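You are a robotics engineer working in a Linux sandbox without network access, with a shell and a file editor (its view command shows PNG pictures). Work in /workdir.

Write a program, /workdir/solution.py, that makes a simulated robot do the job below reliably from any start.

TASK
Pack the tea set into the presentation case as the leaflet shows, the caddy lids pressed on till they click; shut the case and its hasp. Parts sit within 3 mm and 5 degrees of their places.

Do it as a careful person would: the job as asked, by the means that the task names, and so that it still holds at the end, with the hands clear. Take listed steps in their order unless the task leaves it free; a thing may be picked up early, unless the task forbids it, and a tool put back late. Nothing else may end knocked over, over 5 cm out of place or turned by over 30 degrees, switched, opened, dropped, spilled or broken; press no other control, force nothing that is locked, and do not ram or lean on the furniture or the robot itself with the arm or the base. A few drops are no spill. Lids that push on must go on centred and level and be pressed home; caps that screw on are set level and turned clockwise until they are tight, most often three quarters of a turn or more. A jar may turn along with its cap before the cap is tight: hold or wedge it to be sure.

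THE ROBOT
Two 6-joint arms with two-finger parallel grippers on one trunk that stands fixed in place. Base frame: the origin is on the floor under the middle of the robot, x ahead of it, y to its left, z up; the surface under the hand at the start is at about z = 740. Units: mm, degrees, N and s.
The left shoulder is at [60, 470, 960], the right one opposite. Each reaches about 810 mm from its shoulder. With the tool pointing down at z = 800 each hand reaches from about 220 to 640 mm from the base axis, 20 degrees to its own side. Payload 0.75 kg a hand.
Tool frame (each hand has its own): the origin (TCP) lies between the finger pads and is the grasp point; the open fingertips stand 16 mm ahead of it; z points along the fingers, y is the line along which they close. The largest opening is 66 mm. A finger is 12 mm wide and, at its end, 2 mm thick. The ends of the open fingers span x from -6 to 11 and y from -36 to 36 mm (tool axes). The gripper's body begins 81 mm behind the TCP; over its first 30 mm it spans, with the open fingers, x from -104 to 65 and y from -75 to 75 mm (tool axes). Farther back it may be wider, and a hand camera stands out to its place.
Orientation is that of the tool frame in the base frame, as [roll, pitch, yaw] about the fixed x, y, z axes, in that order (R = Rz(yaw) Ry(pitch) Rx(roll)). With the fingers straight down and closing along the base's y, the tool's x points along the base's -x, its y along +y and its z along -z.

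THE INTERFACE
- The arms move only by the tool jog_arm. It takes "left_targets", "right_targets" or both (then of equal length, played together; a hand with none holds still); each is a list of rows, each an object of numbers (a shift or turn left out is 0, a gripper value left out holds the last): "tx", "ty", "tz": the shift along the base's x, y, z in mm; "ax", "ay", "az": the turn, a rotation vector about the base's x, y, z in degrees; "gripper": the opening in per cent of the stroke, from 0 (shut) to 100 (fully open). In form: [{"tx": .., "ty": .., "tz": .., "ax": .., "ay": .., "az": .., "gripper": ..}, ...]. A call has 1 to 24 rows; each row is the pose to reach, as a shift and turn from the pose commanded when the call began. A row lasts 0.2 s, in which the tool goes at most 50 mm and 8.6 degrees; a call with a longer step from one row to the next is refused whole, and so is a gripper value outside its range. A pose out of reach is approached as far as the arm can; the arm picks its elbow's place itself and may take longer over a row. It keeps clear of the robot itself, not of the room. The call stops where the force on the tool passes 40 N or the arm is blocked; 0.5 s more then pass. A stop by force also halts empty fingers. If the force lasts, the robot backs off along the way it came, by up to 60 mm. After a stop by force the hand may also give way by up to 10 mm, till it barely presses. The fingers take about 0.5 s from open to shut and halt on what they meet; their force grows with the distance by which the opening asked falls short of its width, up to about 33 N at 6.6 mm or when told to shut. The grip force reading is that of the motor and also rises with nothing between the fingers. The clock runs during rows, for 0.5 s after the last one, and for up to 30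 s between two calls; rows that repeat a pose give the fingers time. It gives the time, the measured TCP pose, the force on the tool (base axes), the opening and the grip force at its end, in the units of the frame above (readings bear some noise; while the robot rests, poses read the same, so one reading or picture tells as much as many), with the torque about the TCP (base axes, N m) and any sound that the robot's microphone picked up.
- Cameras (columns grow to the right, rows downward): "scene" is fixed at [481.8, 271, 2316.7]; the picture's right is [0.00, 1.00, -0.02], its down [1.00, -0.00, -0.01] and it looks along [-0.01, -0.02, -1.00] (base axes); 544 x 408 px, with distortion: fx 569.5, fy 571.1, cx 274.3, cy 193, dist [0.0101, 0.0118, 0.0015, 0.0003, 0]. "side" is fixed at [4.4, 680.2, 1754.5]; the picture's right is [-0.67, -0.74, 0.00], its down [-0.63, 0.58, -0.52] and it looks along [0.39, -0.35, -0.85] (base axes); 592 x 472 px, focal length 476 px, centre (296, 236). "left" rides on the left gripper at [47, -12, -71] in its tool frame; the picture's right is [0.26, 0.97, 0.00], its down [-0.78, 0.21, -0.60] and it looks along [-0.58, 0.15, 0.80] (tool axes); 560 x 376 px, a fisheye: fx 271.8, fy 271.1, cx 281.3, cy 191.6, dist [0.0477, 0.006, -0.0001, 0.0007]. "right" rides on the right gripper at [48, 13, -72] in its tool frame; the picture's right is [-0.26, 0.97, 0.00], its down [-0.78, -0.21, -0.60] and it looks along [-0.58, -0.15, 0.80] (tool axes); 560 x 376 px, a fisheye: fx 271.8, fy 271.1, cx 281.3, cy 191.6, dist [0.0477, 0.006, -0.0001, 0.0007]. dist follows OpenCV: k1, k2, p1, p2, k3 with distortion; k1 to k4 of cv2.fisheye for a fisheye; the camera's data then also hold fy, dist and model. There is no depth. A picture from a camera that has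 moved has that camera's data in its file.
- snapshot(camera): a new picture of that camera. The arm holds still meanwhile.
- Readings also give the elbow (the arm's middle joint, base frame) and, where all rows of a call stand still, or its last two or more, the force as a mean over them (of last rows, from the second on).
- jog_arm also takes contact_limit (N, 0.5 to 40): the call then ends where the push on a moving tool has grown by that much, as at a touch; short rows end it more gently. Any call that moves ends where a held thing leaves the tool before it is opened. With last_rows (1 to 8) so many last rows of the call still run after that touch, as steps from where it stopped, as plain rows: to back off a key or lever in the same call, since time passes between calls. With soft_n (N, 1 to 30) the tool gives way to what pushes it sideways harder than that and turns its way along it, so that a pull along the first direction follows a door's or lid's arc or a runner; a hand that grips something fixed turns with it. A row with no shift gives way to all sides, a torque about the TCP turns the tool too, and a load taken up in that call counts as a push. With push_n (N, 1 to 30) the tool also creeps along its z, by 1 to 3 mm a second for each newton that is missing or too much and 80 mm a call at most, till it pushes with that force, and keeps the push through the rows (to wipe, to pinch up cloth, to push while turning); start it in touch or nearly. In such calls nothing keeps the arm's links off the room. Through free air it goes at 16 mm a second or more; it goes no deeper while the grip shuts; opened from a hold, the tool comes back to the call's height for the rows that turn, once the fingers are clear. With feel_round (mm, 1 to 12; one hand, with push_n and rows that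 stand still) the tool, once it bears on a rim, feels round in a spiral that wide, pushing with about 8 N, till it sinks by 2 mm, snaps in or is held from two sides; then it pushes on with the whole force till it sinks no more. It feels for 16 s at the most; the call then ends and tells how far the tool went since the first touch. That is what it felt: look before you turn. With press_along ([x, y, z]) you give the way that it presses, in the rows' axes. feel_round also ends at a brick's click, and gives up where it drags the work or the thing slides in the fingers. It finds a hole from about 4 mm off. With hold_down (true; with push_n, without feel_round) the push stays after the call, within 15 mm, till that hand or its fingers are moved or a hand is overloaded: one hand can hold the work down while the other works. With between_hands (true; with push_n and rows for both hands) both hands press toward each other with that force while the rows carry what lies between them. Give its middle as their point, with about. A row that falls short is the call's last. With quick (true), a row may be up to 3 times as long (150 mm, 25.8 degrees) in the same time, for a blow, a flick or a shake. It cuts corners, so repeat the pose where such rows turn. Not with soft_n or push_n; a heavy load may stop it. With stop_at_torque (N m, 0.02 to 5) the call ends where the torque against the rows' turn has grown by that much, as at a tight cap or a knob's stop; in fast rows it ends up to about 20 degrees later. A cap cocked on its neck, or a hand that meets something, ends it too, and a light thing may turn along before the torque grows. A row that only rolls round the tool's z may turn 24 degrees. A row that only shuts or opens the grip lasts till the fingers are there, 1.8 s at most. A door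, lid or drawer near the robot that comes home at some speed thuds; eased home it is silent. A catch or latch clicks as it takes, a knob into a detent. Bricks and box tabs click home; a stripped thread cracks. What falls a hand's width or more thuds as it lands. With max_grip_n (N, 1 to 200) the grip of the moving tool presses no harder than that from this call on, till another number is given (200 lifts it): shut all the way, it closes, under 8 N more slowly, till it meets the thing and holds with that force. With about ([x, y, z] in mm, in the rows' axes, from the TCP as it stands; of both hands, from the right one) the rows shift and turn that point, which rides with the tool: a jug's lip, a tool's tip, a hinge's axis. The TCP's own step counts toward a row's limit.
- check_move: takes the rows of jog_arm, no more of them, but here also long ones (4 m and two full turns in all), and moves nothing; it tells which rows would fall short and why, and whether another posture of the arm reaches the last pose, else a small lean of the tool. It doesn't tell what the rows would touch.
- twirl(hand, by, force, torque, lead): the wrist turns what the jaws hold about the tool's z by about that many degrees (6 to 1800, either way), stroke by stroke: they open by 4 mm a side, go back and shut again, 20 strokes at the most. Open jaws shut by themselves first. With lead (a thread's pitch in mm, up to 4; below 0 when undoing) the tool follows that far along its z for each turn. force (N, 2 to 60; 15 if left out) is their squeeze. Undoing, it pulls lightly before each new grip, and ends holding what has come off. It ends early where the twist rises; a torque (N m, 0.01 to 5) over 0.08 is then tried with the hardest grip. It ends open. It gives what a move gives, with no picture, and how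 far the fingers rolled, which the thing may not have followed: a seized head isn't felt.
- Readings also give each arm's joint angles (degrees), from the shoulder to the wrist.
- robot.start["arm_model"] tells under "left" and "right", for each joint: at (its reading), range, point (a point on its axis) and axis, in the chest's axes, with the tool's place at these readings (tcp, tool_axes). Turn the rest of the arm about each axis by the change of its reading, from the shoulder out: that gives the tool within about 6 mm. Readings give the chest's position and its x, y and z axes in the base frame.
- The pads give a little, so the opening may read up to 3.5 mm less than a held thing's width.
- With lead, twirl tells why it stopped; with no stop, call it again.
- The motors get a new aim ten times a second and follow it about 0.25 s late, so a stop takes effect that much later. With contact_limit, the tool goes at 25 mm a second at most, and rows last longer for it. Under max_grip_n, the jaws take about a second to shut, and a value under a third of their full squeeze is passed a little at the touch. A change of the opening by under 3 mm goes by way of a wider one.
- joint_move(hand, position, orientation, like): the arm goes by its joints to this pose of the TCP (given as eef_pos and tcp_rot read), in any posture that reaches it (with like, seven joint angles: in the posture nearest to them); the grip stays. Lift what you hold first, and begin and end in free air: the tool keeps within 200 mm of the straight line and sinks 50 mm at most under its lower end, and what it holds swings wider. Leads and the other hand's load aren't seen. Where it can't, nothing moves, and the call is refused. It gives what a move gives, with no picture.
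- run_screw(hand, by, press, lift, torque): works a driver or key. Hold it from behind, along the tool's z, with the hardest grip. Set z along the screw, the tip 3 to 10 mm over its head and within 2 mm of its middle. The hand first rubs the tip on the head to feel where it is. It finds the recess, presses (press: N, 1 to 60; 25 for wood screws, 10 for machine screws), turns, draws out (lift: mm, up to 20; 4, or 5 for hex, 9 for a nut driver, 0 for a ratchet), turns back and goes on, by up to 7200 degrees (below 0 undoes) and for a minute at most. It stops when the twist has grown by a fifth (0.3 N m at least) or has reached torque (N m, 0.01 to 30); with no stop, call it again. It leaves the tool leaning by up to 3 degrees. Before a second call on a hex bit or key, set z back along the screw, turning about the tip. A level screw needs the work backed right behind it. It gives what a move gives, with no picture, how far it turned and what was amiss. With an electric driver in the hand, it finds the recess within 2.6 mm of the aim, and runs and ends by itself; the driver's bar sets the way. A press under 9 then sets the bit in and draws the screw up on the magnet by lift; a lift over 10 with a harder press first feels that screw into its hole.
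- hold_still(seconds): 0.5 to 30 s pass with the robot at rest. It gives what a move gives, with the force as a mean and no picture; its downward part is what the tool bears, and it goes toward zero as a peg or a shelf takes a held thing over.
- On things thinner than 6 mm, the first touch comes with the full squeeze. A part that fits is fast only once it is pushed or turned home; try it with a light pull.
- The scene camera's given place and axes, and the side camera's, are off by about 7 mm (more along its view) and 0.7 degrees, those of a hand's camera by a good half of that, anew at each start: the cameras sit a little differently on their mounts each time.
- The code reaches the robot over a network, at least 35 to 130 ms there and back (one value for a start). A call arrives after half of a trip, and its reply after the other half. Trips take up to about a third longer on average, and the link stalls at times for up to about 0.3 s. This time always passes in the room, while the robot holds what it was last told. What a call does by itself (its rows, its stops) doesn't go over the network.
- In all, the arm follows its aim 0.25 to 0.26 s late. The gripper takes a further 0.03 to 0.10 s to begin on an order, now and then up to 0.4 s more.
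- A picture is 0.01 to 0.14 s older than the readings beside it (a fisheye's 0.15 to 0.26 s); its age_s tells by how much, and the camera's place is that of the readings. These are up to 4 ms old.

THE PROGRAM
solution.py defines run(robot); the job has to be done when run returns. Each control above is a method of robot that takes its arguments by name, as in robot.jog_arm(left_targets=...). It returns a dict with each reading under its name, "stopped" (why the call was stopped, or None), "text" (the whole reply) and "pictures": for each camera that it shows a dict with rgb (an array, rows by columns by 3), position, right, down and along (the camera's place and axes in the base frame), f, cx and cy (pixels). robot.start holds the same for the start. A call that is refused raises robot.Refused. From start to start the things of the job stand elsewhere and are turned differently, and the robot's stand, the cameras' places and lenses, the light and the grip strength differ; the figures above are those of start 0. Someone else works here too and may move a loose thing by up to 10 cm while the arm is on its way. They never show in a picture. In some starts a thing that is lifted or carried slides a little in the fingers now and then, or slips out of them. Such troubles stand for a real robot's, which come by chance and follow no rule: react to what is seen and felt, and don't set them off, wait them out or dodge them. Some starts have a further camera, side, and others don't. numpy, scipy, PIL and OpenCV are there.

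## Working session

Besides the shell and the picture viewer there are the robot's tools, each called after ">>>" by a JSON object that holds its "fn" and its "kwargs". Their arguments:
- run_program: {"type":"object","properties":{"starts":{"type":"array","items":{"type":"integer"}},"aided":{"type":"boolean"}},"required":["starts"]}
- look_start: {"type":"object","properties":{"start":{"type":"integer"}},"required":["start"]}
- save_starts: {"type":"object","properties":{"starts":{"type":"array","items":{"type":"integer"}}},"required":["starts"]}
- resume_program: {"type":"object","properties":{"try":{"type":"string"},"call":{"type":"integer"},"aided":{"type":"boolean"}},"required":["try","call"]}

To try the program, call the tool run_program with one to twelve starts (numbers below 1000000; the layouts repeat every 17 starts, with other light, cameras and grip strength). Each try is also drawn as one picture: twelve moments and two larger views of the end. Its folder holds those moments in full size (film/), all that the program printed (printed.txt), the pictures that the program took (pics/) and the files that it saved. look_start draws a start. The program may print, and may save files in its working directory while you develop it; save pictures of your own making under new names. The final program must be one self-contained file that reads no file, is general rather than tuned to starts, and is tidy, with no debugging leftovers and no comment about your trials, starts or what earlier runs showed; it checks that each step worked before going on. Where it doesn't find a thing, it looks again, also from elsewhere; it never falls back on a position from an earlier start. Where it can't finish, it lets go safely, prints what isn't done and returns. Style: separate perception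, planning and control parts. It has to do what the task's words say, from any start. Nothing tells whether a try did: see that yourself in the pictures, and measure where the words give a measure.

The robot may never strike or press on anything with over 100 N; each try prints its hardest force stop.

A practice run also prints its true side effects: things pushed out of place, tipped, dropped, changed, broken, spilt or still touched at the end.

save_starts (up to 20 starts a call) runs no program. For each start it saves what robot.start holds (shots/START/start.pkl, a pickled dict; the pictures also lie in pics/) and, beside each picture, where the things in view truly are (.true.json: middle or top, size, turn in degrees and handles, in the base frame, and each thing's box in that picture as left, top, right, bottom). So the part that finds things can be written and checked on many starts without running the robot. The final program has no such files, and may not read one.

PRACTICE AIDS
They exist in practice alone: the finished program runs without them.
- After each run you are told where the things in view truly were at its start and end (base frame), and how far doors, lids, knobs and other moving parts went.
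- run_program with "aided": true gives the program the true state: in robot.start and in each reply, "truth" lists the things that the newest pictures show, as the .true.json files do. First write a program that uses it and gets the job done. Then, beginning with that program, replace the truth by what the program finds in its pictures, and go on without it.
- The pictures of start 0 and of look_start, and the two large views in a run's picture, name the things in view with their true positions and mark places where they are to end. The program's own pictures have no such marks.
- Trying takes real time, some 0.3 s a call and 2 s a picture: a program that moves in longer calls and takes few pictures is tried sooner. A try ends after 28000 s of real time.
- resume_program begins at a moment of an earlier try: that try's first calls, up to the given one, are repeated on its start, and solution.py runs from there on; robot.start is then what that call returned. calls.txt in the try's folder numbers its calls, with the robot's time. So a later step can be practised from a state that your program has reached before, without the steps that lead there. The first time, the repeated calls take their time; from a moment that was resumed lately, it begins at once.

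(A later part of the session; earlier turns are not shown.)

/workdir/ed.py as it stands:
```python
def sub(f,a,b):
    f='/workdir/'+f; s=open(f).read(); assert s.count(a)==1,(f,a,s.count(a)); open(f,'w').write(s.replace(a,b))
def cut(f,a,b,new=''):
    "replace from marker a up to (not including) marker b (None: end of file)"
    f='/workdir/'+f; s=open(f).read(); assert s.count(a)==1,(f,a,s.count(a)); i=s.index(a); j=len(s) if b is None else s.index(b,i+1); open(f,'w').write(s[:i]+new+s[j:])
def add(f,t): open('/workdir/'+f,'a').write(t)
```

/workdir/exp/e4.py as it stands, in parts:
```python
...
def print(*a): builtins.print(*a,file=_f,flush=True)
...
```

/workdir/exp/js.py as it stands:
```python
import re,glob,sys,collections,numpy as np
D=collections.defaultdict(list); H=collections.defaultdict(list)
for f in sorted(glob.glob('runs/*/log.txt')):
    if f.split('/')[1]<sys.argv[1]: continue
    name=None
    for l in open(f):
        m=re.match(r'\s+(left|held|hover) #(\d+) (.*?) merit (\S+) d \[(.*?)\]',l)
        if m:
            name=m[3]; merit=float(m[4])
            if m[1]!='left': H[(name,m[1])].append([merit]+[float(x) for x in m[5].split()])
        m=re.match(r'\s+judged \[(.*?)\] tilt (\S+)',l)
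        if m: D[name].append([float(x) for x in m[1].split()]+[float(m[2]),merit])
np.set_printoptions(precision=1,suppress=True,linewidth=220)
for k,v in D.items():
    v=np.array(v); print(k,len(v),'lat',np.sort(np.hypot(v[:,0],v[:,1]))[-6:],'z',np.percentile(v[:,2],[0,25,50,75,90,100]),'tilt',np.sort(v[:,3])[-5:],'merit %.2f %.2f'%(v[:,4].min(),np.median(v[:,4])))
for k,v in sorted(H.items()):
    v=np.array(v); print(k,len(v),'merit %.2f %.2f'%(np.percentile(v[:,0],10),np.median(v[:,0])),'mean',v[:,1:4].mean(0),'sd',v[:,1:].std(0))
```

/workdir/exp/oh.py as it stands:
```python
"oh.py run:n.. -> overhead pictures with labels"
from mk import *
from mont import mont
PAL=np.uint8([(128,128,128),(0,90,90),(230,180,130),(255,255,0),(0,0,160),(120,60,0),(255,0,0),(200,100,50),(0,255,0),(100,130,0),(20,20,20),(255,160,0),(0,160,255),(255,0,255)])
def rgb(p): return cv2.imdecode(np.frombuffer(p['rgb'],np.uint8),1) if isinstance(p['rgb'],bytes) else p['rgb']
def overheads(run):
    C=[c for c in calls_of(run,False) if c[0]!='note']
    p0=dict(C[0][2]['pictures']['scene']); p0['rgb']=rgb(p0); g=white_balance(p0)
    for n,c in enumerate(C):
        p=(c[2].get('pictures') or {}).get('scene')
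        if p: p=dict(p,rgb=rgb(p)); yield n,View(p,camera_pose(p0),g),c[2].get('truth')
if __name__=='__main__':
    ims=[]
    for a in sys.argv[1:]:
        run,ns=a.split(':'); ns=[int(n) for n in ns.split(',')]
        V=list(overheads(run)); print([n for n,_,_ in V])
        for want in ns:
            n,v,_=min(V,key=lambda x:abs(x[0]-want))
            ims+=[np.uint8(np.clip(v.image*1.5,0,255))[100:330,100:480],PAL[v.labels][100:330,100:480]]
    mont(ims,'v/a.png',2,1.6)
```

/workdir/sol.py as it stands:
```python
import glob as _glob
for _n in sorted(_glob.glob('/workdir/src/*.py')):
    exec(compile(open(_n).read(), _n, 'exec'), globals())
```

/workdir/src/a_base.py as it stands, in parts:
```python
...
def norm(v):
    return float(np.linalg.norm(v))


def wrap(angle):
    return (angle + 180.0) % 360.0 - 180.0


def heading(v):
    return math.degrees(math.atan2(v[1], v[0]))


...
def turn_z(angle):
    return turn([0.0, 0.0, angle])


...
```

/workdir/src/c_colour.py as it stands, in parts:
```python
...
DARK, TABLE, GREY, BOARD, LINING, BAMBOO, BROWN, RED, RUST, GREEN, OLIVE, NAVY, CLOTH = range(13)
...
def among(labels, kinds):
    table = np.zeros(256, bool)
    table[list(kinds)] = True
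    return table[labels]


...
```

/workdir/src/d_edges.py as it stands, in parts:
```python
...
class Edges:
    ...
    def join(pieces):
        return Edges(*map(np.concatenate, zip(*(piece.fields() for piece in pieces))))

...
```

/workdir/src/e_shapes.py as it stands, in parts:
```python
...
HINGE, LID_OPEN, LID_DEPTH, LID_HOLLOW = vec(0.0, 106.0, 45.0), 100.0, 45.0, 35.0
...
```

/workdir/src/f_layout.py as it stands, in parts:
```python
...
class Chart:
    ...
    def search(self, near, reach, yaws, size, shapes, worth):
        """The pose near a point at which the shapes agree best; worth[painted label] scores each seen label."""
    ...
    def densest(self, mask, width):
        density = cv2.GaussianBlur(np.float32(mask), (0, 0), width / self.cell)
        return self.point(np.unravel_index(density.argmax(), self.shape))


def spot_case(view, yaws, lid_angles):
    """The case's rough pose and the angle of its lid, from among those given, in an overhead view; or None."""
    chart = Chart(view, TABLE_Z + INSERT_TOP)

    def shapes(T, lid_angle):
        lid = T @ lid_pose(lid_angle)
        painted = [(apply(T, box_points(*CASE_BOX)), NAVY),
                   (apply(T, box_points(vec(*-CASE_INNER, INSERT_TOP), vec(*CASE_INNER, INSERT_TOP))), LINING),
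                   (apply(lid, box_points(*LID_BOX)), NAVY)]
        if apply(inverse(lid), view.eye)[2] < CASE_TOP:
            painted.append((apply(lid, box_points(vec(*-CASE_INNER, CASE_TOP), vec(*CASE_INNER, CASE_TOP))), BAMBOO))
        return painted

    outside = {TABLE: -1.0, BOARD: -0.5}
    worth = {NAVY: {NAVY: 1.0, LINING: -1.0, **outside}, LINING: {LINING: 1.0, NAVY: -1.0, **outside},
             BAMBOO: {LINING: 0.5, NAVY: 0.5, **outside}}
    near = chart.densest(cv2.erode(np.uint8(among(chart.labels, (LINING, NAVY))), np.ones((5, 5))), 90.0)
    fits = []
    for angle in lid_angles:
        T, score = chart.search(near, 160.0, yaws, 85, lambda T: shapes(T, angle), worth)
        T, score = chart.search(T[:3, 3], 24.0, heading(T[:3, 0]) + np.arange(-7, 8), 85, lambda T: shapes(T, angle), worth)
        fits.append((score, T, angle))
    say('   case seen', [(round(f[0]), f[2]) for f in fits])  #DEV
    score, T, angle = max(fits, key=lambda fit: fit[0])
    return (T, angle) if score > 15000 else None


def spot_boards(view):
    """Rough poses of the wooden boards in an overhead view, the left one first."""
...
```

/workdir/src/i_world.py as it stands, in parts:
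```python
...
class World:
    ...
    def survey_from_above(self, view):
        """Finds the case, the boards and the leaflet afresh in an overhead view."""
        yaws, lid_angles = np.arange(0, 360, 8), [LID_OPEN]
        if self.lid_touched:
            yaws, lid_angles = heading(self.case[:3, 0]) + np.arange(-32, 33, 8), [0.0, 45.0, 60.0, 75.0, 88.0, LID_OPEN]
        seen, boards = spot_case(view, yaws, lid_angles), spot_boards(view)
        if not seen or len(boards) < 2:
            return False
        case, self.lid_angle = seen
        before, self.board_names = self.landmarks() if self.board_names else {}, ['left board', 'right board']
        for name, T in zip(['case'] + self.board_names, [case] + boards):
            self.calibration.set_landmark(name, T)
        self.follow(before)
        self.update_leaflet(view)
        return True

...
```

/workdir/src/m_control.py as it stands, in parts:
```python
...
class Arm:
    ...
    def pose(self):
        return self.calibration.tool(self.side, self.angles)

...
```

```bash
cd /workdir; cat > /tmp/e.py <<'EOF'
from ed import *
sub('src/f_layout.py','''def spot_case(view, yaws, lid_angles):
    """The case's rough pose and the angle of its lid, from among those given, in an overhead view; or None."""''','''def spot_case(view, lid_angles, last=None):
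    """The case's rough pose, near its last one if any, and the angle of its lid, in an overhead view; or None."""''')
sub('src/f_layout.py','''    near = chart.densest(cv2.erode(np.uint8(among(chart.labels, (LINING, NAVY))), np.ones((5, 5))), 90.0)
    fits = []
    for angle in lid_angles:
        T, score = chart.search(near, 160.0, yaws, 85, lambda T: shapes(T, angle), worth)
''','''    if last is None:
        near = chart.densest(cv2.erode(np.uint8(among(chart.labels, (LINING, NAVY))), np.ones((5, 5))), 90.0)
        reach, yaws, least = 240.0, np.arange(0, 360, 8), 15000
    else:
        near, reach, yaws, least = last[:3, 3], 160.0, heading(last[:3, 0]) + np.arange(-64, 65, 8), 35000
    fits = []
    for angle in lid_angles:
        T, score = chart.search(near, reach, yaws, 85, lambda T: shapes(T, angle), worth)
''')
sub('src/f_layout.py',"return (T, angle) if score > 15000 else None","return (T, angle) if score > least else None")
cut('src/i_world.py',"        yaws, lid_angles = np.arange(0, 360, 8), [LID_OPEN]","        if not seen or len(boards) < 2:",'''        lid_angles = [0.0, 45.0, 60.0, 75.0, 88.0, LID_OPEN] if self.lid_touched else [LID_OPEN]
        seen, boards = spot_case(view, lid_angles, self.case if self.parts else None), spot_boards(view)
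''')
EOF
./py /tmp/e.py; cat > exp/q.py <<'EOF'
from oh import *
import glob,sol
sol.say=lambda *a:S.append(a[1])
for run in sorted(glob.glob('runs/%s*/calls.pkl'%sys.argv[1])):
    run=run.split('/')[1]; last=None; out=[]
    for n,v,tr in overheads(run):
        S=[]; t=[t for t in tr if 'case' in t['name']]
        if not t: continue
        t=t[0]; r=spot_case(v,[LID_OPEN,0.0] if n>300 else [LID_OPEN],last)
        last=pose([t['centre'][0]+20,t['centre'][1]-20,740],turn_z(t['yaw']+10)) if n>0 else None
        e=(norm(r[0][:2,3]-t['centre'][:2]),wrap(heading(r[0][:3,0])-t['yaw'])) if r else (999,999)
        out.append('%d:%dk%s'%(n,max(s[0] for s in S[0])/1000,'' if e[0]<30 and abs(e[1])<4 else '(!%d,%d)'%e))
        if n<120: last=None
    print(run,' '.join(out))
EOF
(./py exp/q.py 03[48] > /tmp/a.txt &  ./py exp/q.py 0[23][15]_ > /tmp/b.txt; wait); cat /tmp/a.txt /tmp/b.txt; ./py exp/js.py 025 | head -14
```

```text
034_start0 0:67k 3:81k 95:81k(!33,0) 101:81k 190:75k(!33,0) 223:75k(!33,0) 224:75k(!33,0) 225:74k(!33,0) 226:74k(!33,0) 227:75k(!33,0)
034_start11 0:80k 3:89k 95:89k 128:95k 606:71k
034_start12 0:66k 3:82k 105:89k 691:65k(!5,-180)
034_start14 0:87k 3:87k 375:71k 610:67k
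034_start6 0:79k 3:89k 47:98k 134:90k 165:90k 208:90k 248:90k 290:90k 325:90k
034_start8 0:61k 3:71k 77:86k 604:68k(!14,-180)
038_start0 0:67k 3:81k 46:81k 54:81k 144:83k(!33,0) 685:67k
038_start4 0:76k 3:76k 72:76k 191:65k 227:66k 497:52k 557:48k 589:48k 621:48k
038_start41 0:84k 3:84k 68:83k 86:83k 99:83k 800:65k
038_start47 0:76k 3:92k 50:90k 361:70k 694:70k
038_start49 0:68k 3:89k 109:97k 526:71k 538:71k 574:70k 594:73k 611:73k 672:73k 727:74k
038_start6 0:79k 3:89k 48:96k 143:87k 367:80k 405:80k 435:80k 470:80k
021_start14 0:87k 3:87k 196:77k 224:77k 252:77k 279:77k 306:77k 334:77k 362:77k 390:77k 418:77k
021_start6 0:79k 3:89k 43:95k 55:95k 95:95k 176:87k 207:87k 238:87k 270:87k 309:87k 341:87k 380:87k 416:87k 448:87k 480:87k 517:87k 550:87k
021_start9 0:74k 3:95k 150:87k
025_start0 0:67k 3:81k 59:81k 87:81k 136:82k(!30,1) 309:72k(!30,1) 698:65k(!32,0)
025_start1 0:70k 3:90k 84:99k 493:72k(!27,179)
025_start2 0:79k 3:82k 84:82k 427:58k 561:55k 599:55k 678:63k
025_start3 0:88k 3:99k 77:97k 241:85k 583:69k
025_start7 0:62k 3:79k 67:90k 80:96k 528:70k(!14,-179)
025_start9 0:74k 3:95k 470:70k(!23,-180)
031_start10 0:76k 3:100k 53:99k 162:89k 234:88k 579:69k
031_start13 0:82k 3:99k 55:99k 67:98k 535:71k(!16,-180)
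031_start15 0:84k 3:84k 105:77k 316:61k 386:55k 653:66k
031_start16 0:89k 3:89k 66:83k 560:65k(!7,-180)
031_start4 0:76k 3:76k 66:76k 113:67k 142:67k 171:67k 200:67k 229:67k 260:67k
031_start5 0:78k 3:79k 72:77k 116:69k 571:66k
teapot 24 lat [1.6 1.6 1.6 1.7 1.7 2.5] z [-0.7 -0.3 -0.1  0.1  0.2  0.4] tilt [0.8 0.9 0.9 1.  1.1] merit 0.70 0.80
pitcher 24 lat [1.5 1.7 1.9 2.1 2.2 2.9] z [0.8 1.1 1.2 1.4 1.5 1.7] tilt [0.9 1.  1.1 1.4 1.8] merit 0.81 0.86
infuser 22 lat [1.7 1.7 1.7 1.9 2.1 2.4] z [-0.1  0.5  0.9  1.1  1.2  1.3] tilt [1.2 1.2 1.3 1.6 2.4] merit 0.66 0.77
sieve 22 lat [1.6 1.7 1.8 2.1 2.1 3.1] z [-1.7 -1.4 -1.2 -1.1 -1.  -0.8] tilt [0.8 1.  1.  1.3 2.7] merit 0.56 0.79
teapot lid 32 lat [2.7 2.9 3.  3.7 3.8 4.7] z [0.8 1.6 2.2 3.  4.  5.4] tilt [3.1 3.3 3.3 3.8 4.2] merit 0.60 0.74
red caddy 21 lat [1.5 1.6 1.8 1.8 1.9 2.5] z [-1.8 -1.  -0.6 -0.3  0.1  0.5] tilt [1.  1.  1.2 2.  2.3] merit 0.60 0.68
green caddy 21 lat [1.1 1.2 1.3 1.3 1.5 1.6] z [-2.1 -1.5 -0.8 -0.1  0.3  0.8] tilt [1.6 1.8 2.  2.1 2.8] merit 0.63 0.67
saucer 85 lat [2.2 2.3 2.3 2.5 2.5 2.6] z [-1.9 -0.5 -0.2  0.4  3.1  4.2] tilt [3.1 3.6 3.9 4.5 5.8] merit 0.69 0.76
cup 90 lat [3.  3.  3.2 3.2 3.3 5.8] z [-0.9 -0.1  0.2  0.5  0.7  4.9] tilt [1.4 1.5 1.5 2.4 7.1] merit 0.47 0.82
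scoop 180 lat [2.8 2.8 3.1 3.1 3.1 3.3] z [-2.4 -0.6 -0.1  0.6  1.4  2.9] tilt [3.  3.  3.4 4.8 5.2] merit 0.80 0.89
('cup', 'held') 217 merit 0.69 0.73 mean [ 0.1 -0.1  0.1] sd [0.7 1.  1.  1.9 0.9 0.1]
('cup', 'hover') 188 merit 0.70 0.78 mean [0.  0.2 0.2] sd [1.8 1.1 0.5 0.9 0.5 2.7]
('green caddy', 'held') 60 merit 0.71 0.78 mean [ 0.1 -0.   0.2] sd [0.5 0.7 0.4 0.8 0.6 0.1]
('green caddy', 'hover') 60 merit 0.65 0.72 mean [-0.  -0.2 -0.1] sd [1.4 1.5 0.3 0.  0.  1.3]Traceback (most recent call last):
  File "/workdir/exp/q.py", line 6, in <module>
    for n,v,tr in overheads(run):
                  ~~~~~~~~~^^^^^
  File "/workdir/exp/oh.py", line 8, in overheads
    p0=dict(C[0][2]['pictures']['scene']); p0['rgb']=rgb(p0); g=white_balance(p0)
            ~~~~~~~~~~~~~~~~~~~^^^^^^^^^
KeyError: 'scene'
```

```bash
cd /workdir; cat exp/ck.py; cat py; cat exp/mk.py | head -40; grep -n "def calls_of" -A16 exp/*.py dev.py 2>/dev/null | head -30; cat src/d_edges.py | sed -n 95,209p
```

```text
"job, views = at(RUN, checkpoint, upto): the job at a checkpoint, with the later calls' readings and looks taken in"
from mk import *
import sol, gzip
sol.say=lambda *a:None
np.set_printoptions(precision=1,suppress=True,linewidth=200)
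class L(pickle.Unpickler):
    def persistent_load(s,k):
        if k[0]=='robot': return s.robot
        if k[0]=='g': return getattr(sol,k[1])
        return next(x for x in (TEA_SET if k[0]=='s' else PLACES) if x.name==k[1])
def job_at(run,n,robot=None):
    l=L(gzip.open(f'/workdir/runs/{run}/ck{n}.pkl','rb')); l.robot=robot or Fake(None); job=l.load()
    for p in job.world.parts: p.tries=getattr(p,'tries',0)
    return job
def at(run,n,upto,base=0):
    robot=Fake(None); job=job_at(run,n,robot); rig=job.rig; views=[]; top=None
    it=(c for c in calls_of(run,False) if c[0]!='note'); next(it)
    for i,(name,k,o) in enumerate(it,1+base):
        if i<=n: continue
        if i>upto: break
        if name=='snapshot': o['pictures']={c:dict(p,rgb=cv2.imdecode(np.frombuffer(p['rgb'],np.uint8),1)) for c,p in o['pictures'].items()}
        robot.o=o
        if name=='jog_arm': rig.arms['right_targets' in k].take(o)
        elif k['camera']=='scene': top=rig.eyes.find_landmarks()
        elif k['camera'] in SIDES: v=rig.eyes.look(rig.arms[k['camera']=='right']); v.n=i; v.truth=o.get('truth'); views.append(v)
    for v in views: rig.eyes.relocate(v)
    return job,views,top
#!/bin/bash
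OMP_NUM_THREADS=1 OPENBLAS_NUM_THREADS=1 PYTHONPATH=/workdir:/workdir/exp:$PYTHONPATH exec python3 "$@"
from dev import *
from sol import *
RUNS={int(os.path.basename(r).split('start')[1]):os.path.basename(r) for r in glob.glob('/workdir/runs/01[123]_start*')}
def truth_of(run):
    d={}
    for n,k,o in calls_of(run,False):
        for t in o.get('truth') or []: d[(t['name'],tuple(t['centre']))]=t
    return list(d.values())
def load(i):
    D=pickle.load(open(f'/workdir/exp/sv{i}.pkl','rb'))
    for v in D['views']+[D['top']]:
        v.image=cv2.GaussianBlur(v.raw.astype(np.float32),(0,0),0.6)*np.float32(v.gains); v.labels=materials(v.image)
        h,w=v.hidden.shape; v.cluttered=grown(cv2.resize(np.uint8(~D['world'].in_work_area(v.on_level(np.mgrid[1.5:w:4,1.5:h:4].T,TABLE_Z))),(w,h)),3)
    return D
class Fake:
    def __init__(s,start): s.start=start
    def snapshot(s,**k): return s.o
if __name__=='__main__':
  for i in range(17):
    it=(c for c in calls_of(RUNS[i]) if c[0]!='note'); robot=Fake(next(it)[2]); rig=Rig(robot); views=[]
    rig.world.survey_from_above(rig.eyes.overhead(robot.start['pictures']['scene']))
    for n,k,o in it:
        robot.o=o
        if n=='jog_arm': rig.arms['right_targets' in k].take(o)
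        elif k['camera']=='scene': top=rig.eyes.find_landmarks()
        else: views.append(rig.eyes.look(rig.arms[k['camera']=='right']))
    a=[v.astray for v in views if v.astray]
    for v in views: rig.eyes.relocate(v)
    if a: print('astray',a)
    top.place(rig.calibration.mount('scene'))
    print(i,len(views),' '.join('%d/%d'%tuple(np.sum(list(v.support.values()),0)) if v.support else '-' for v in views))
    for v in views+[top]:
        v.gains=(v.image/np.maximum(cv2.GaussianBlur(v.raw.astype(np.float32),(0,0),0.6),1e-6))[200,280]; del v.image, v.labels
    pickle.dump(dict(world=rig.world,views=views,top=top,truth=truth_of(RUNS[i])),open(f'exp/sv{i}.pkl','wb'))
def rig_of(i):
    D=load(i); rig=Rig(Fake(next(calls_of(RUNS[i]))[2])); W=D['world']; rig.world=W; rig.calibration=W.calibration; rig.eyes.world=W; rig.eyes.calibration=W.calibration
    for a in rig.arms: a.calibration=W.calibration; a.angles=a.linkage.solve(rig.parking_pose(a))[0]
    S={s.name:s for s in TEA_SET}; W.parts=[Part(S[n],T,1.0) for n,T in pickle.load(open(f'/workdir/exp/parts{i}.pkl','rb'))]
    return rig,D
def survey_of(run,upto):
dev.py:42:def calls_of(run,decode=True):
dev.py-43-    f=open(run if '/' in run else f'/workdir/runs/{run}/calls.pkl','rb')
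dev.py-44-    while True:
dev.py-45-        try: name,kw,o=pickle.load(f)
dev.py-46-        except (EOFError,pickle.UnpicklingError): return
dev.py-47-        if decode:
dev.py-48-            for p in (o.get('pictures') or {}).values(): p['rgb']=cv2.imdecode(np.frombuffer(p['rgb'],np.uint8),1)
dev.py-49-        yield name,kw,o
dev.py-50-class Replay:
dev.py-51-    class Refused(Exception): pass
dev.py-52-    def __init__(s,run):
dev.py-53-        s.it=(c for c in calls_of(run) if c[0]!='note'); s.start=next(s.it)[2]; s.n=0; s.last=s.start
dev.py-54-    def note(s,*a,**k): pass
dev.py-55-    def __getattr__(s,name):
dev.py-56-        def call(**kw):
dev.py-57-            n,k,o=next(s.it); s.n+=1; s.last=o
dev.py-58-            assert n==name,(s.n,n,name)
    def place(self, T):
        self.T, self.to_camera, self.eye = T, inverse(T), T[:3, 3]

    def project(self, points):
        return self.lens.project(apply(self.to_camera, points))

    def rays(self, pixels):
        return self.lens.rays(pixels) @ self.T[:3, :3].T

    def on_level(self, pixels, height):
        d = self.rays(pixels)
        return self.eye + d * ((height - self.eye[2]) / np.minimum(d[..., 2], -1e-3))[..., None]

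    def shows(self, points):
        return sample(self.hidden, self.project(points), 1, cv2.INTER_NEAREST) == 0

    def scale_at(self, point):
        """Pixels per millimetre."""
        return self.lens.f[0] / max(norm(point - self.eye), 1.0)

    def trace(self, edges):
        """Pixels of the edge samples and their outward normals in the picture."""
        p = edges.point
        uv, along, out = self.project(np.stack([p, p + 0.1 * edges.tangent, p + 0.1 * edges.outward]))
        t = unit(along - uv)
        n = np.c_[-t[:, 1], t[:, 0]]
        return uv, n * np.where(np.sum((out - uv) * n, 1) < 0, -1.0, 1.0)[:, None]

    def holds(self, pixels, inside):
        """Whether the pixels show one of the materials whose bits are set."""
        return (inside >> sample(self.labels, pixels, DARK, cv2.INTER_NEAREST)) & 1

    def lenient(self, edges, pixels):
        """Whether an edge counts at the pixels without its materials: in close views, and against clutter."""
        return (self.scale_at(edges.point.mean(0)) > CLOSE) | (sample(self.cluttered, pixels, 0, cv2.INTER_NEAREST) > 0)

    def match(self, edges, reach, hidden):
        """Finds the best step in colour within reach (pixels) of each sample, across the edge."""
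        uv, n = self.trace(edges)
        visible = sample(hidden, uv, 1, cv2.INTER_NEAREST) == 0
        edges, uv, n = edges[visible], uv[visible], n[visible]
        t = np.c_[n[:, 1], -n[:, 0]]
        step = 0.5 if reach < 4 else 1.0
        s = np.arange(-math.ceil(reach / step) - 2, math.ceil(reach / step) + 3) * step
        line = uv[:, None] + n[:, None] * s[:, None]
        profile = sample(self.image, line + t[:, None] * vec(-0.8, 0.8)[:, None, None, None]).mean(0)
        slope = (profile[:, 2:] - profile[:, :-2]) / (2 * step)
        d = strength(slope, edges.change[:, None])
        line, s, middle = line[:, 2:-2], s[2:-2], d[:, 1:-1]
        peak = (middle >= d[:, 2:]) & (middle > d[:, :-2]) & (middle > 2.0)
        peak &= sample(hidden, line, 1, cv2.INTER_NEAREST) == 0
        merit = peak * np.sqrt(np.abs(middle)) * np.exp(-0.7 * (s / reach) ** 2)
        if edges.inside.any():
            within, beyond = self.holds(line + n[:, None] * vec(-2.2, 2.6)[:, None, None, None], edges.inside[:, None])
            bounds = ((within | (edges.inside >= MIRROR)[:, None]) > beyond) | (edges.inside == 0)[:, None]
            merit *= np.where(bounds, 1.0, 0.5 * self.lenient(edges, uv)[:, None])
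        i, k = np.arange(len(uv)), merit.argmax(1)
        bend = np.minimum(d[i, k] - 2 * d[i, k + 1] + d[i, k + 2], -1e-6)
        offset = s[k] + step * np.clip(0.5 * (d[i, k] - d[i, k + 2]) / bend, -0.5, 0.5)
        return Matches(visible, uv + n * offset[:, None], n, merit[i, k] > 0)


class Matches:
    """Which samples of some edges are visible, and for these, where the picture has its edge."""

    def __init__(self, visible, pixel, normal, found):
        self.visible, self.pixel, self.normal, self.found = visible, pixel, normal, found

    def misses(self, view, points):
        return np.sum((view.project(points) - self.pixel) * self.normal, -1)

    def normal_equations(self, view, points, pivot, width):
        """Robust least squares for a shift and a turn (radians) about the pivot; also how many samples agree."""
        points = points[self.visible]
        miss = self.misses(view, points + np.vstack([np.zeros(3), 0.05 * np.eye(3)])[:, None])
        slide = (miss[1:] - miss[0]).T / 0.05
        J = np.c_[slide, np.cross(points - pivot, slide)]
        weight = self.found / (1 + (miss[0] / (1.5 * width)) ** 2) ** 2 / (2.0 * width) ** 2
        leeway = np.maximum(0.9, 0.5 * view.lens.f[0] / np.linalg.norm(points - view.eye, axis=1))
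        agreeing = np.sum(self.found * np.exp(-0.5 * (miss[0] / leeway) ** 2))
        return J.T @ (J * weight[:, None]), -J.T @ (weight * miss[0]), agreeing


class Fit:
    """A shape's pose, and how many of its visible edge samples agree with it."""

    def __init__(self, T, agreeing, visible):
        self.T, self.agreeing, self.visible = T, agreeing, visible
        self.support = agreeing / (visible + 6.0)


def spread(*sigmas):
    """Information matrix of independent errors."""
    return np.diag(1.0 / np.square(np.array(sigmas, float)))


def refine(outline, sights, T, prior, reaches, centre=None):
    """Moves a shape's pose T till its edges lie on those in the pictures.

    sights are (view, hidden pixels); outline(eye) gives the edges that show from the eye, in the shape's frame.
    prior is the information on the pose's shift and turn (base axes) from centre, which is T if left out.
    """
    centre = T if centre is None else centre
    units = np.r_[np.ones(3), np.radians(np.ones(3))]
    for reach in reaches:
        width = max(0.45, 0.22 * reach)
        shapes = [outline(apply(inverse(T), view.eye)) for view, _ in sights]
        found = [view.match(edges.placed(T), reach, hidden) for (view, hidden), edges in zip(sights, shapes)]
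        for _ in range(2):
            sums = [matches.normal_equations(view, apply(T, edges.point), T[:3, 3], width)
                    for (view, _), edges, matches in zip(sights, shapes, found)]
            information, pull, agreeing = (sum(terms) for terms in zip(*sums))
            information, pull = information * np.outer(units, units), pull * units
            T = moved(T, np.linalg.solve(information + prior, pull + prior @ difference(centre, T)))
    return Fit(T, agreeing, sum(matches.visible.sum() for matches in found))
```

```bash
cd /workdir && ls && wc -l src/*.py && cat build final
```

```text
__pycache__
build
dev.py
ed.py
exp
final
fpall
lg
mont.py
pics
py
resume.txt
runs
shots
sol.py
solution.py
src
start0
v
   168 src/a_base.py
    99 src/b_arm.py
    65 src/c_colour.py
   209 src/d_edges.py
   164 src/e_shapes.py
   214 src/e_turned.py
   115 src/f_layout.py
   160 src/g_calibration.py
    69 src/h_eyes.py
   215 src/i_world.py
   124 src/j_eyes.py
   253 src/j_find.py
   104 src/j_track.py
   148 src/k_plan.py
   304 src/l_grasp.py
   122 src/l_haul.py
    41 src/l_places.py
    61 src/l_shut.py
   180 src/m_control.py
   183 src/n_rig.py
   250 src/o_handle.py
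    81 src/o_shut.py
   136 src/p_job.py
  3465 total
#!/bin/bash
cd /workdir; cat src/*.py "$@" > solution.py; python3 -m py_compile solution.py && wc -l solution.py
#!/bin/bash
cd /workdir; cat src/*.py | grep -v '#DEV$' > solution.py; python3 -m py_compile solution.py && wc -l solution.py && python3 exp/lint.py
```

```bash
cd /workdir && cat src/o_handle.py
```

```text
# ======================================================================
# Control: taking parts and setting them down
# ======================================================================

LIGHT_GRIP, FIRM_GRIP, FULL_GRIP = 12.0, 32.0, 200.0
GRIP_FORCES = {TEAPOT: 20.0, PITCHER: 20.0, **dict.fromkeys((RED_CADDY, GREEN_CADDY) + CADDY_LIDS, FIRM_GRIP)}
SEEN = 0.45


class Handler:
    """Carries parts, one leg at a time."""

    def __init__(self, rig):
        self.rig, self.world, self.eyes = rig, rig.world, rig.eyes

    def carry(self, part, leg):
        if self.take(part, leg):
            self.put(leg.arm, leg.target)

    def take(self, part, leg):
        """Picks the part up, unless a close look shows that the grasp has to be planned anew."""
        arm, shape = leg.arm, part.shape
        ahead = apply(inverse(leg.grasp), shape.body)
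        clear = min(21.0 - ahead[np.abs(ahead[:, 0]) < 16.0, 2].min(), HOVER)
        self.rig.travel(arm, backed_off(part.T @ leg.grasp, HOVER), opening(shape, OPEN_PLAY))
        if not self.is_in_place(arm, part):
            return False
        arm.follow([backed_off(part.T @ leg.grasp, clear)], rest=2)
        if not self.is_in_place(arm, part):
            arm.back_off(HOVER - clear)
            return False
        if not arm.reach_in(part.T @ leg.grasp, clear):
            raise Lost(part, 'cannot be reached as it was seen')
        arm.set_gap(0.0, max_grip_n=GRIP_FORCES.get(shape, LIGHT_GRIP))
        say('   grip', arm.miss(part.T @ leg.grasp), 'gap', arm.gap, 'width', shape.width)  #DEV
        if not shape.width - 6.0 < arm.gap < shape.width + 3.0:
            raise Lost(part, 'is not between the fingers')
        hold = inverse(arm.pose) @ part.T
        hold[1, 3] -= apply(hold, UP * shape.grip[0])[1]
        sunk = max(float(self.world.ground(part.middle)) - part.T[2, 3], 0.0) if part.tilt < 35 else 0.0
        arm.carry(part, hold)
        arm.clicked = False
        arm.follow([shifted(arm.pose, UP * (24.0 + sunk))], CREEP, free=False)
        return True

    def is_in_place(self, arm, part):
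        """Looks at the part, and tells whether it is near enough to where it was for its grasp to stay good."""
        shape, view = part.shape, self.eyes.look(arm)
        seen = see_again(self.world, view, part)
        dev_view('hover', view, seen, part)  #DEV
        if seen.merit < SEEN:
            raise Lost(part, 'is not where it was')
        if shape.round:
            seen.T = pose(seen.T[:3, 3], turn_onto(part.T[:3, 2], seen.T[:3, 2]) @ part.T[:3, :3])
        change, part.T = difference(seen.T, part.T), seen.T
        return norm(change[:3]) < 7.0 and norm(change[3:]) < 9.0

    def put(self, arm, target):
        """Sets the arm's load down at the target; tells the world where it has come to rest."""
        for attempt in range(6):
            seat = self.line_up(arm, target, attempt)
            if self.enter(arm, seat, target) and self.bring_home(arm, seat, target):
                return self.let_go(arm, target, seat)
            self.world.calibration.loosen('case', (2.0, 2.0, 0.7))
            arm.follow([shifted(seat, UP * (target.entry + 10.0))], CREEP, free=False)
        raise Trouble('the %s does not go into its place' % arm.load.shape.name)

    def aim(self, arm, target):
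        """The tool's pose with the load on the target, as a function that follows what further looks reveal."""
        part, world = arm.load, self.world
        target = world.target_at(target.place) if target.place else target
        risks, poses = LegPlanner(self.rig, part).place_risks(arm, target, inverse(arm.hold)[None])
        say('   put risk %.2f' % risks.min())  #DEV
        if not np.isfinite(risks.min()):
            raise Trouble('the %s cannot be set down as it is held' % part.shape.name)
        rest = poses[risks.argmin(), 0] @ arm.hold
        in_case = inverse(world.case) @ rest
        return lambda: (world.case @ in_case if target.place else rest) @ inverse(arm.hold)

    def line_up(self, arm, target, attempt):
        """Brings the load just over the target; gives the tool's pose with the load seated."""
        seat = self.aim(arm, target)
        if not attempt:
            self.rig.travel(arm, shifted(seat(), UP * (target.entry + 20.0)))
        for looks in range(5):
            before = seat()
            part, hold = arm.load, arm.hold  #DEV
            view = self.eyes.look(arm)
            dev_view('held', view, part, Part(part.shape, arm.pose @ hold))  #DEV
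            if target.place and 'case' in view.astray:
                raise Trouble('the case is not where it was')
            change = difference(seat(), before)
            if norm(change[3:]) > 7.0:
                seat = self.aim(arm, target)
                self.rig.travel(arm, shifted(seat(), UP * (target.entry + 20.0)))
            elif not target.place or (looks or attempt) and norm(change[:3]) < 2.5:
                break
            else:
                arm.follow([shifted(seat(), UP * (target.entry + 8.0))], CREEP, rest=2)
        return seat()

    def enter(self, arm, seat, target):
        """Takes the load past the rim of its place; tells whether it has gone in, as far as its height can tell."""
        foot, stop = arm.hold[:3, 3], stop_height(arm, target)
        path = way_in(self.rig, arm, seat, target)
        arm.follow(path[:1], CREEP, rest=2)
        arm.settle(path[0], 0.9 if target.place else 2.5, foot, 4)
        say('   above', arm.miss(path[0], foot), 'stop %.1f' % stop)  #DEV
        if not target.place:
            return True
        arm.follow(path[1:], (2.5, 2.5), free=False, rest=2)
        say('   entered', arm.miss(seat, foot), 'entry', target.entry, 'turn', difference(arm.pose, seat)[3:])  #DEV
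        passed = max(target.entry - 4.0, stop + 1.5)
        if arm.height_over(seat) > passed:
            arm.descend(seat, max(target.entry - 9.0, stop - 0.5), 1000.0)
        return arm.height_over(seat) < passed

    def bring_home(self, arm, seat, target):
        """Takes the load the rest of its way down; tells whether it may be let go."""
        if target.place and arm.load.shape in CADDY_LIDS:
            return self.press_home(arm, seat)
        foot, stop = arm.hold[:3, 3], stop_height(arm, target)
        if target.place and target.place.base and norm(arm.miss(seat, foot)[:2]) > 1.2:
            arm.settle(shifted(seat, UP * (stop + 3.0)), 0.9, foot, 2)
            say('   centred', arm.miss(seat, foot))  #DEV
        if arm.height_over(seat) > stop + 1.5:
            arm.descend(seat, stop, stop + 2.0)
        return True

    def press_home(self, arm, seat):
        """Presses a caddy's lid down, harder and harder, till it clicks or goes astray; tells whether it has clicked."""
        inward = -bearing(arm.linkage.azimuth(seat[:3, 3]))
        for depth in (1.0, 8.0, 16.0, 25.0, 35.0):
            if not arm.clicked:
                arm.follow([shifted(seat, depth * (0.25 * inward - UP))], (5.0, 4.0), free=False, rest=3)
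            miss = arm.miss(seat, arm.hold[:3, 3])
            say('   pressed', depth, miss, arm.force, arm.clicked)  #DEV
            if arm.clicked or norm(miss[:2]) > 5.0 or not -3.5 < miss[2] < (4.5 if depth > 1.0 else 7.0):
                break
        arm.relax()
        self.world.calibration.loosen('case', (2.0, 2.0, 0.7))
        return arm.clicked

    def let_go(self, arm, target, seat):
        """Opens the fingers, backs off, and sees how the part has come to rest."""
        part, place, world = arm.load, target.place, self.world
        T, gap = seat @ arm.hold, opening(part.shape, RELEASE_PLAY)
        for _ in range(3):
            arm.set_gap(gap)
            if arm.gap > gap - 3.5:
                break
            say('   wedged', arm.gap, arm.height_over(seat))  #DEV
            arm.set_gap(0.0)
            arm.follow([shifted(arm.pose, 3.0 * UP)], CREEP, free=False, rest=2)
        arm.carry(None, None)
        part.T, part.place = T if place else world.dropped(part.shape, T), place
        arm.back_off()
        if place:
            world.calibration.loosen('case', (0.7, 0.7, 0.25))
        view = self.eyes.look(arm)
        seen = see_packed(world, [view], part, place) if place else see_again(world, view, part)
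        dev_view('left', view, seen, part)  #DEV
        if place and seen.merit < SEEN:
            seen = see_packed(world, self.rig.close_looks(apply(T, UP * part.shape.height)), part, place)
        if seen.merit < SEEN:
            part.place = None
            raise Lost(part, 'is not seen where it was set down')
        part.T = seen.T
        if place:
            self.judge(part, place)

    def judge(self, part, place):
        """Takes the part for packed, or leaves it to be set there anew, each time with more leeway.

        Once in, the infuser and a caddy's lid cannot be lifted without what bears them.
        """
        leeway = 2.0 if part.shape is INFUSER else 0.3 * part.tries
        part.tries += 1
        if part.shape in CADDY_LIDS or self.world.is_seated(part, place, leeway):
            part.T = pose([*part.middle[:2], place.T[2, 3] + TABLE_Z], turn_z(heading(part.T[:3, 0])))
        else:
            part.place = None

    def straighten(self, teapot):
        """Turns the packed teapot back by its neck, if what was put into it has left it askew."""
        rig, world = self.rig, self.world
        for _ in range(3):
            seen = see_packed(world, rig.close_looks(apply(teapot.T, UP * TEAPOT.height)), teapot, teapot.place)
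            say('   teapot #%d merit %.2f skew %.1f' % (rig.robot.n, seen.merit, world.skew(seen)))  #DEV
            skew = world.skew(seen)
            if abs(skew) < 2.0:
                return
            arm, grasp = plan_twist(rig, teapot)
            rig.take_hold(arm, grasp, TEAPOT_NECK.width, LIGHT_GRIP)
            foot = apply(world.case, teapot.place.T[:3, 3])
            arm.follow([turned_about(arm.pose, foot, turn_z(-1.3 * skew))], (2.0, 1.0), free=False, rest=2)
            arm.set_gap(opening(TEAPOT_NECK, RELEASE_PLAY))
            arm.back_off()
            teapot.T = pose(foot, turn_z(heading(seen.T[:3, 0]) - skew))


class Hauler:
    """Slides the case round to face the robot."""

    def __init__(self, rig):
        self.rig, self.world, self.handler = rig, rig.world, Handler(rig)

    def is_done(self):
        return is_handy(self.world) and not stranded(self.rig, self.world.case)

    def step(self):
        """Moves a part out of the case's way, or the case away from such a part, or else pulls the case along its way."""
        way, blockers = way_round(self.world)
        blockers += [part for part in stranded(self.rig, self.world.case if is_handy(self.world) else way[-1])
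                     if part not in blockers]
        say(' way', [(*T[:2, 3].round().tolist(), round(heading(T[:3, 0]))) for T in way[::4]], [p.shape.name for p in blockers])  #DEV

        def keep_out(points, radius):
            return np.min([case_clearance(way, points + UP * height).min(0) for height in (10.0, 55.0)], 0) < radius + 26.0

        if blockers:
            legs = {part: LegPlanner(self.rig, part).fetch(keep_out) for part in blockers}
            part = min(blockers, key=lambda part: legs[part].risk if legs[part] else np.inf)
            way = way_aside(self.world, part)
            if legs[part] and (legs[part].risk < RISKY or len(way) < 2):
                return self.handler.carry(part, legs[part])
        self.pull(way)

    def pull(self, way):
        haul, world = plan_haul(self.rig, way), self.world
        arm = haul.arm
        say(' haul', arm.side, haul.width, haul.grasp[:2, 3], 'lean %.0f' % lean_of(haul.grasp), len(haul.way), '%.2f' % haul.merit)  #DEV
        self.rig.take_hold(arm, haul.grasp, haul.width, FULL_GRIP)
        grasp, before = inverse(world.case) @ arm.pose, world.landmarks()
        goal = haul.way[-1] @ grasp
        arm.follow(haul.way @ grasp, (12.0, 3.0), free=False, rest=2)
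        say('   pulled', difference(arm.pose, goal), arm.gap)  #DEV
        lag = np.clip(difference(goal, arm.pose) * vec(1, 1, 0, 0, 0, 1), -12.0, 12.0)
        arm.follow([moved(goal, 1.6 * lag)], (6.0, 2.0), free=False, rest=2)
        say('   pulled', difference(arm.pose, goal), arm.gap)  #DEV
        arm.relax()
        world.calibration.set_landmark('case', arm.pose @ inverse(grasp))
        world.follow(before)
        case = world.case  #DEV
        arm.set_gap(haul.width + OPEN_PLAY)
        arm.back_off()
        self.rig.get_bearings()
        say('   case', world.case[:2, 3], heading(world.case[:3, 0]), 'slip', difference(world.case, case))  #DEV
```

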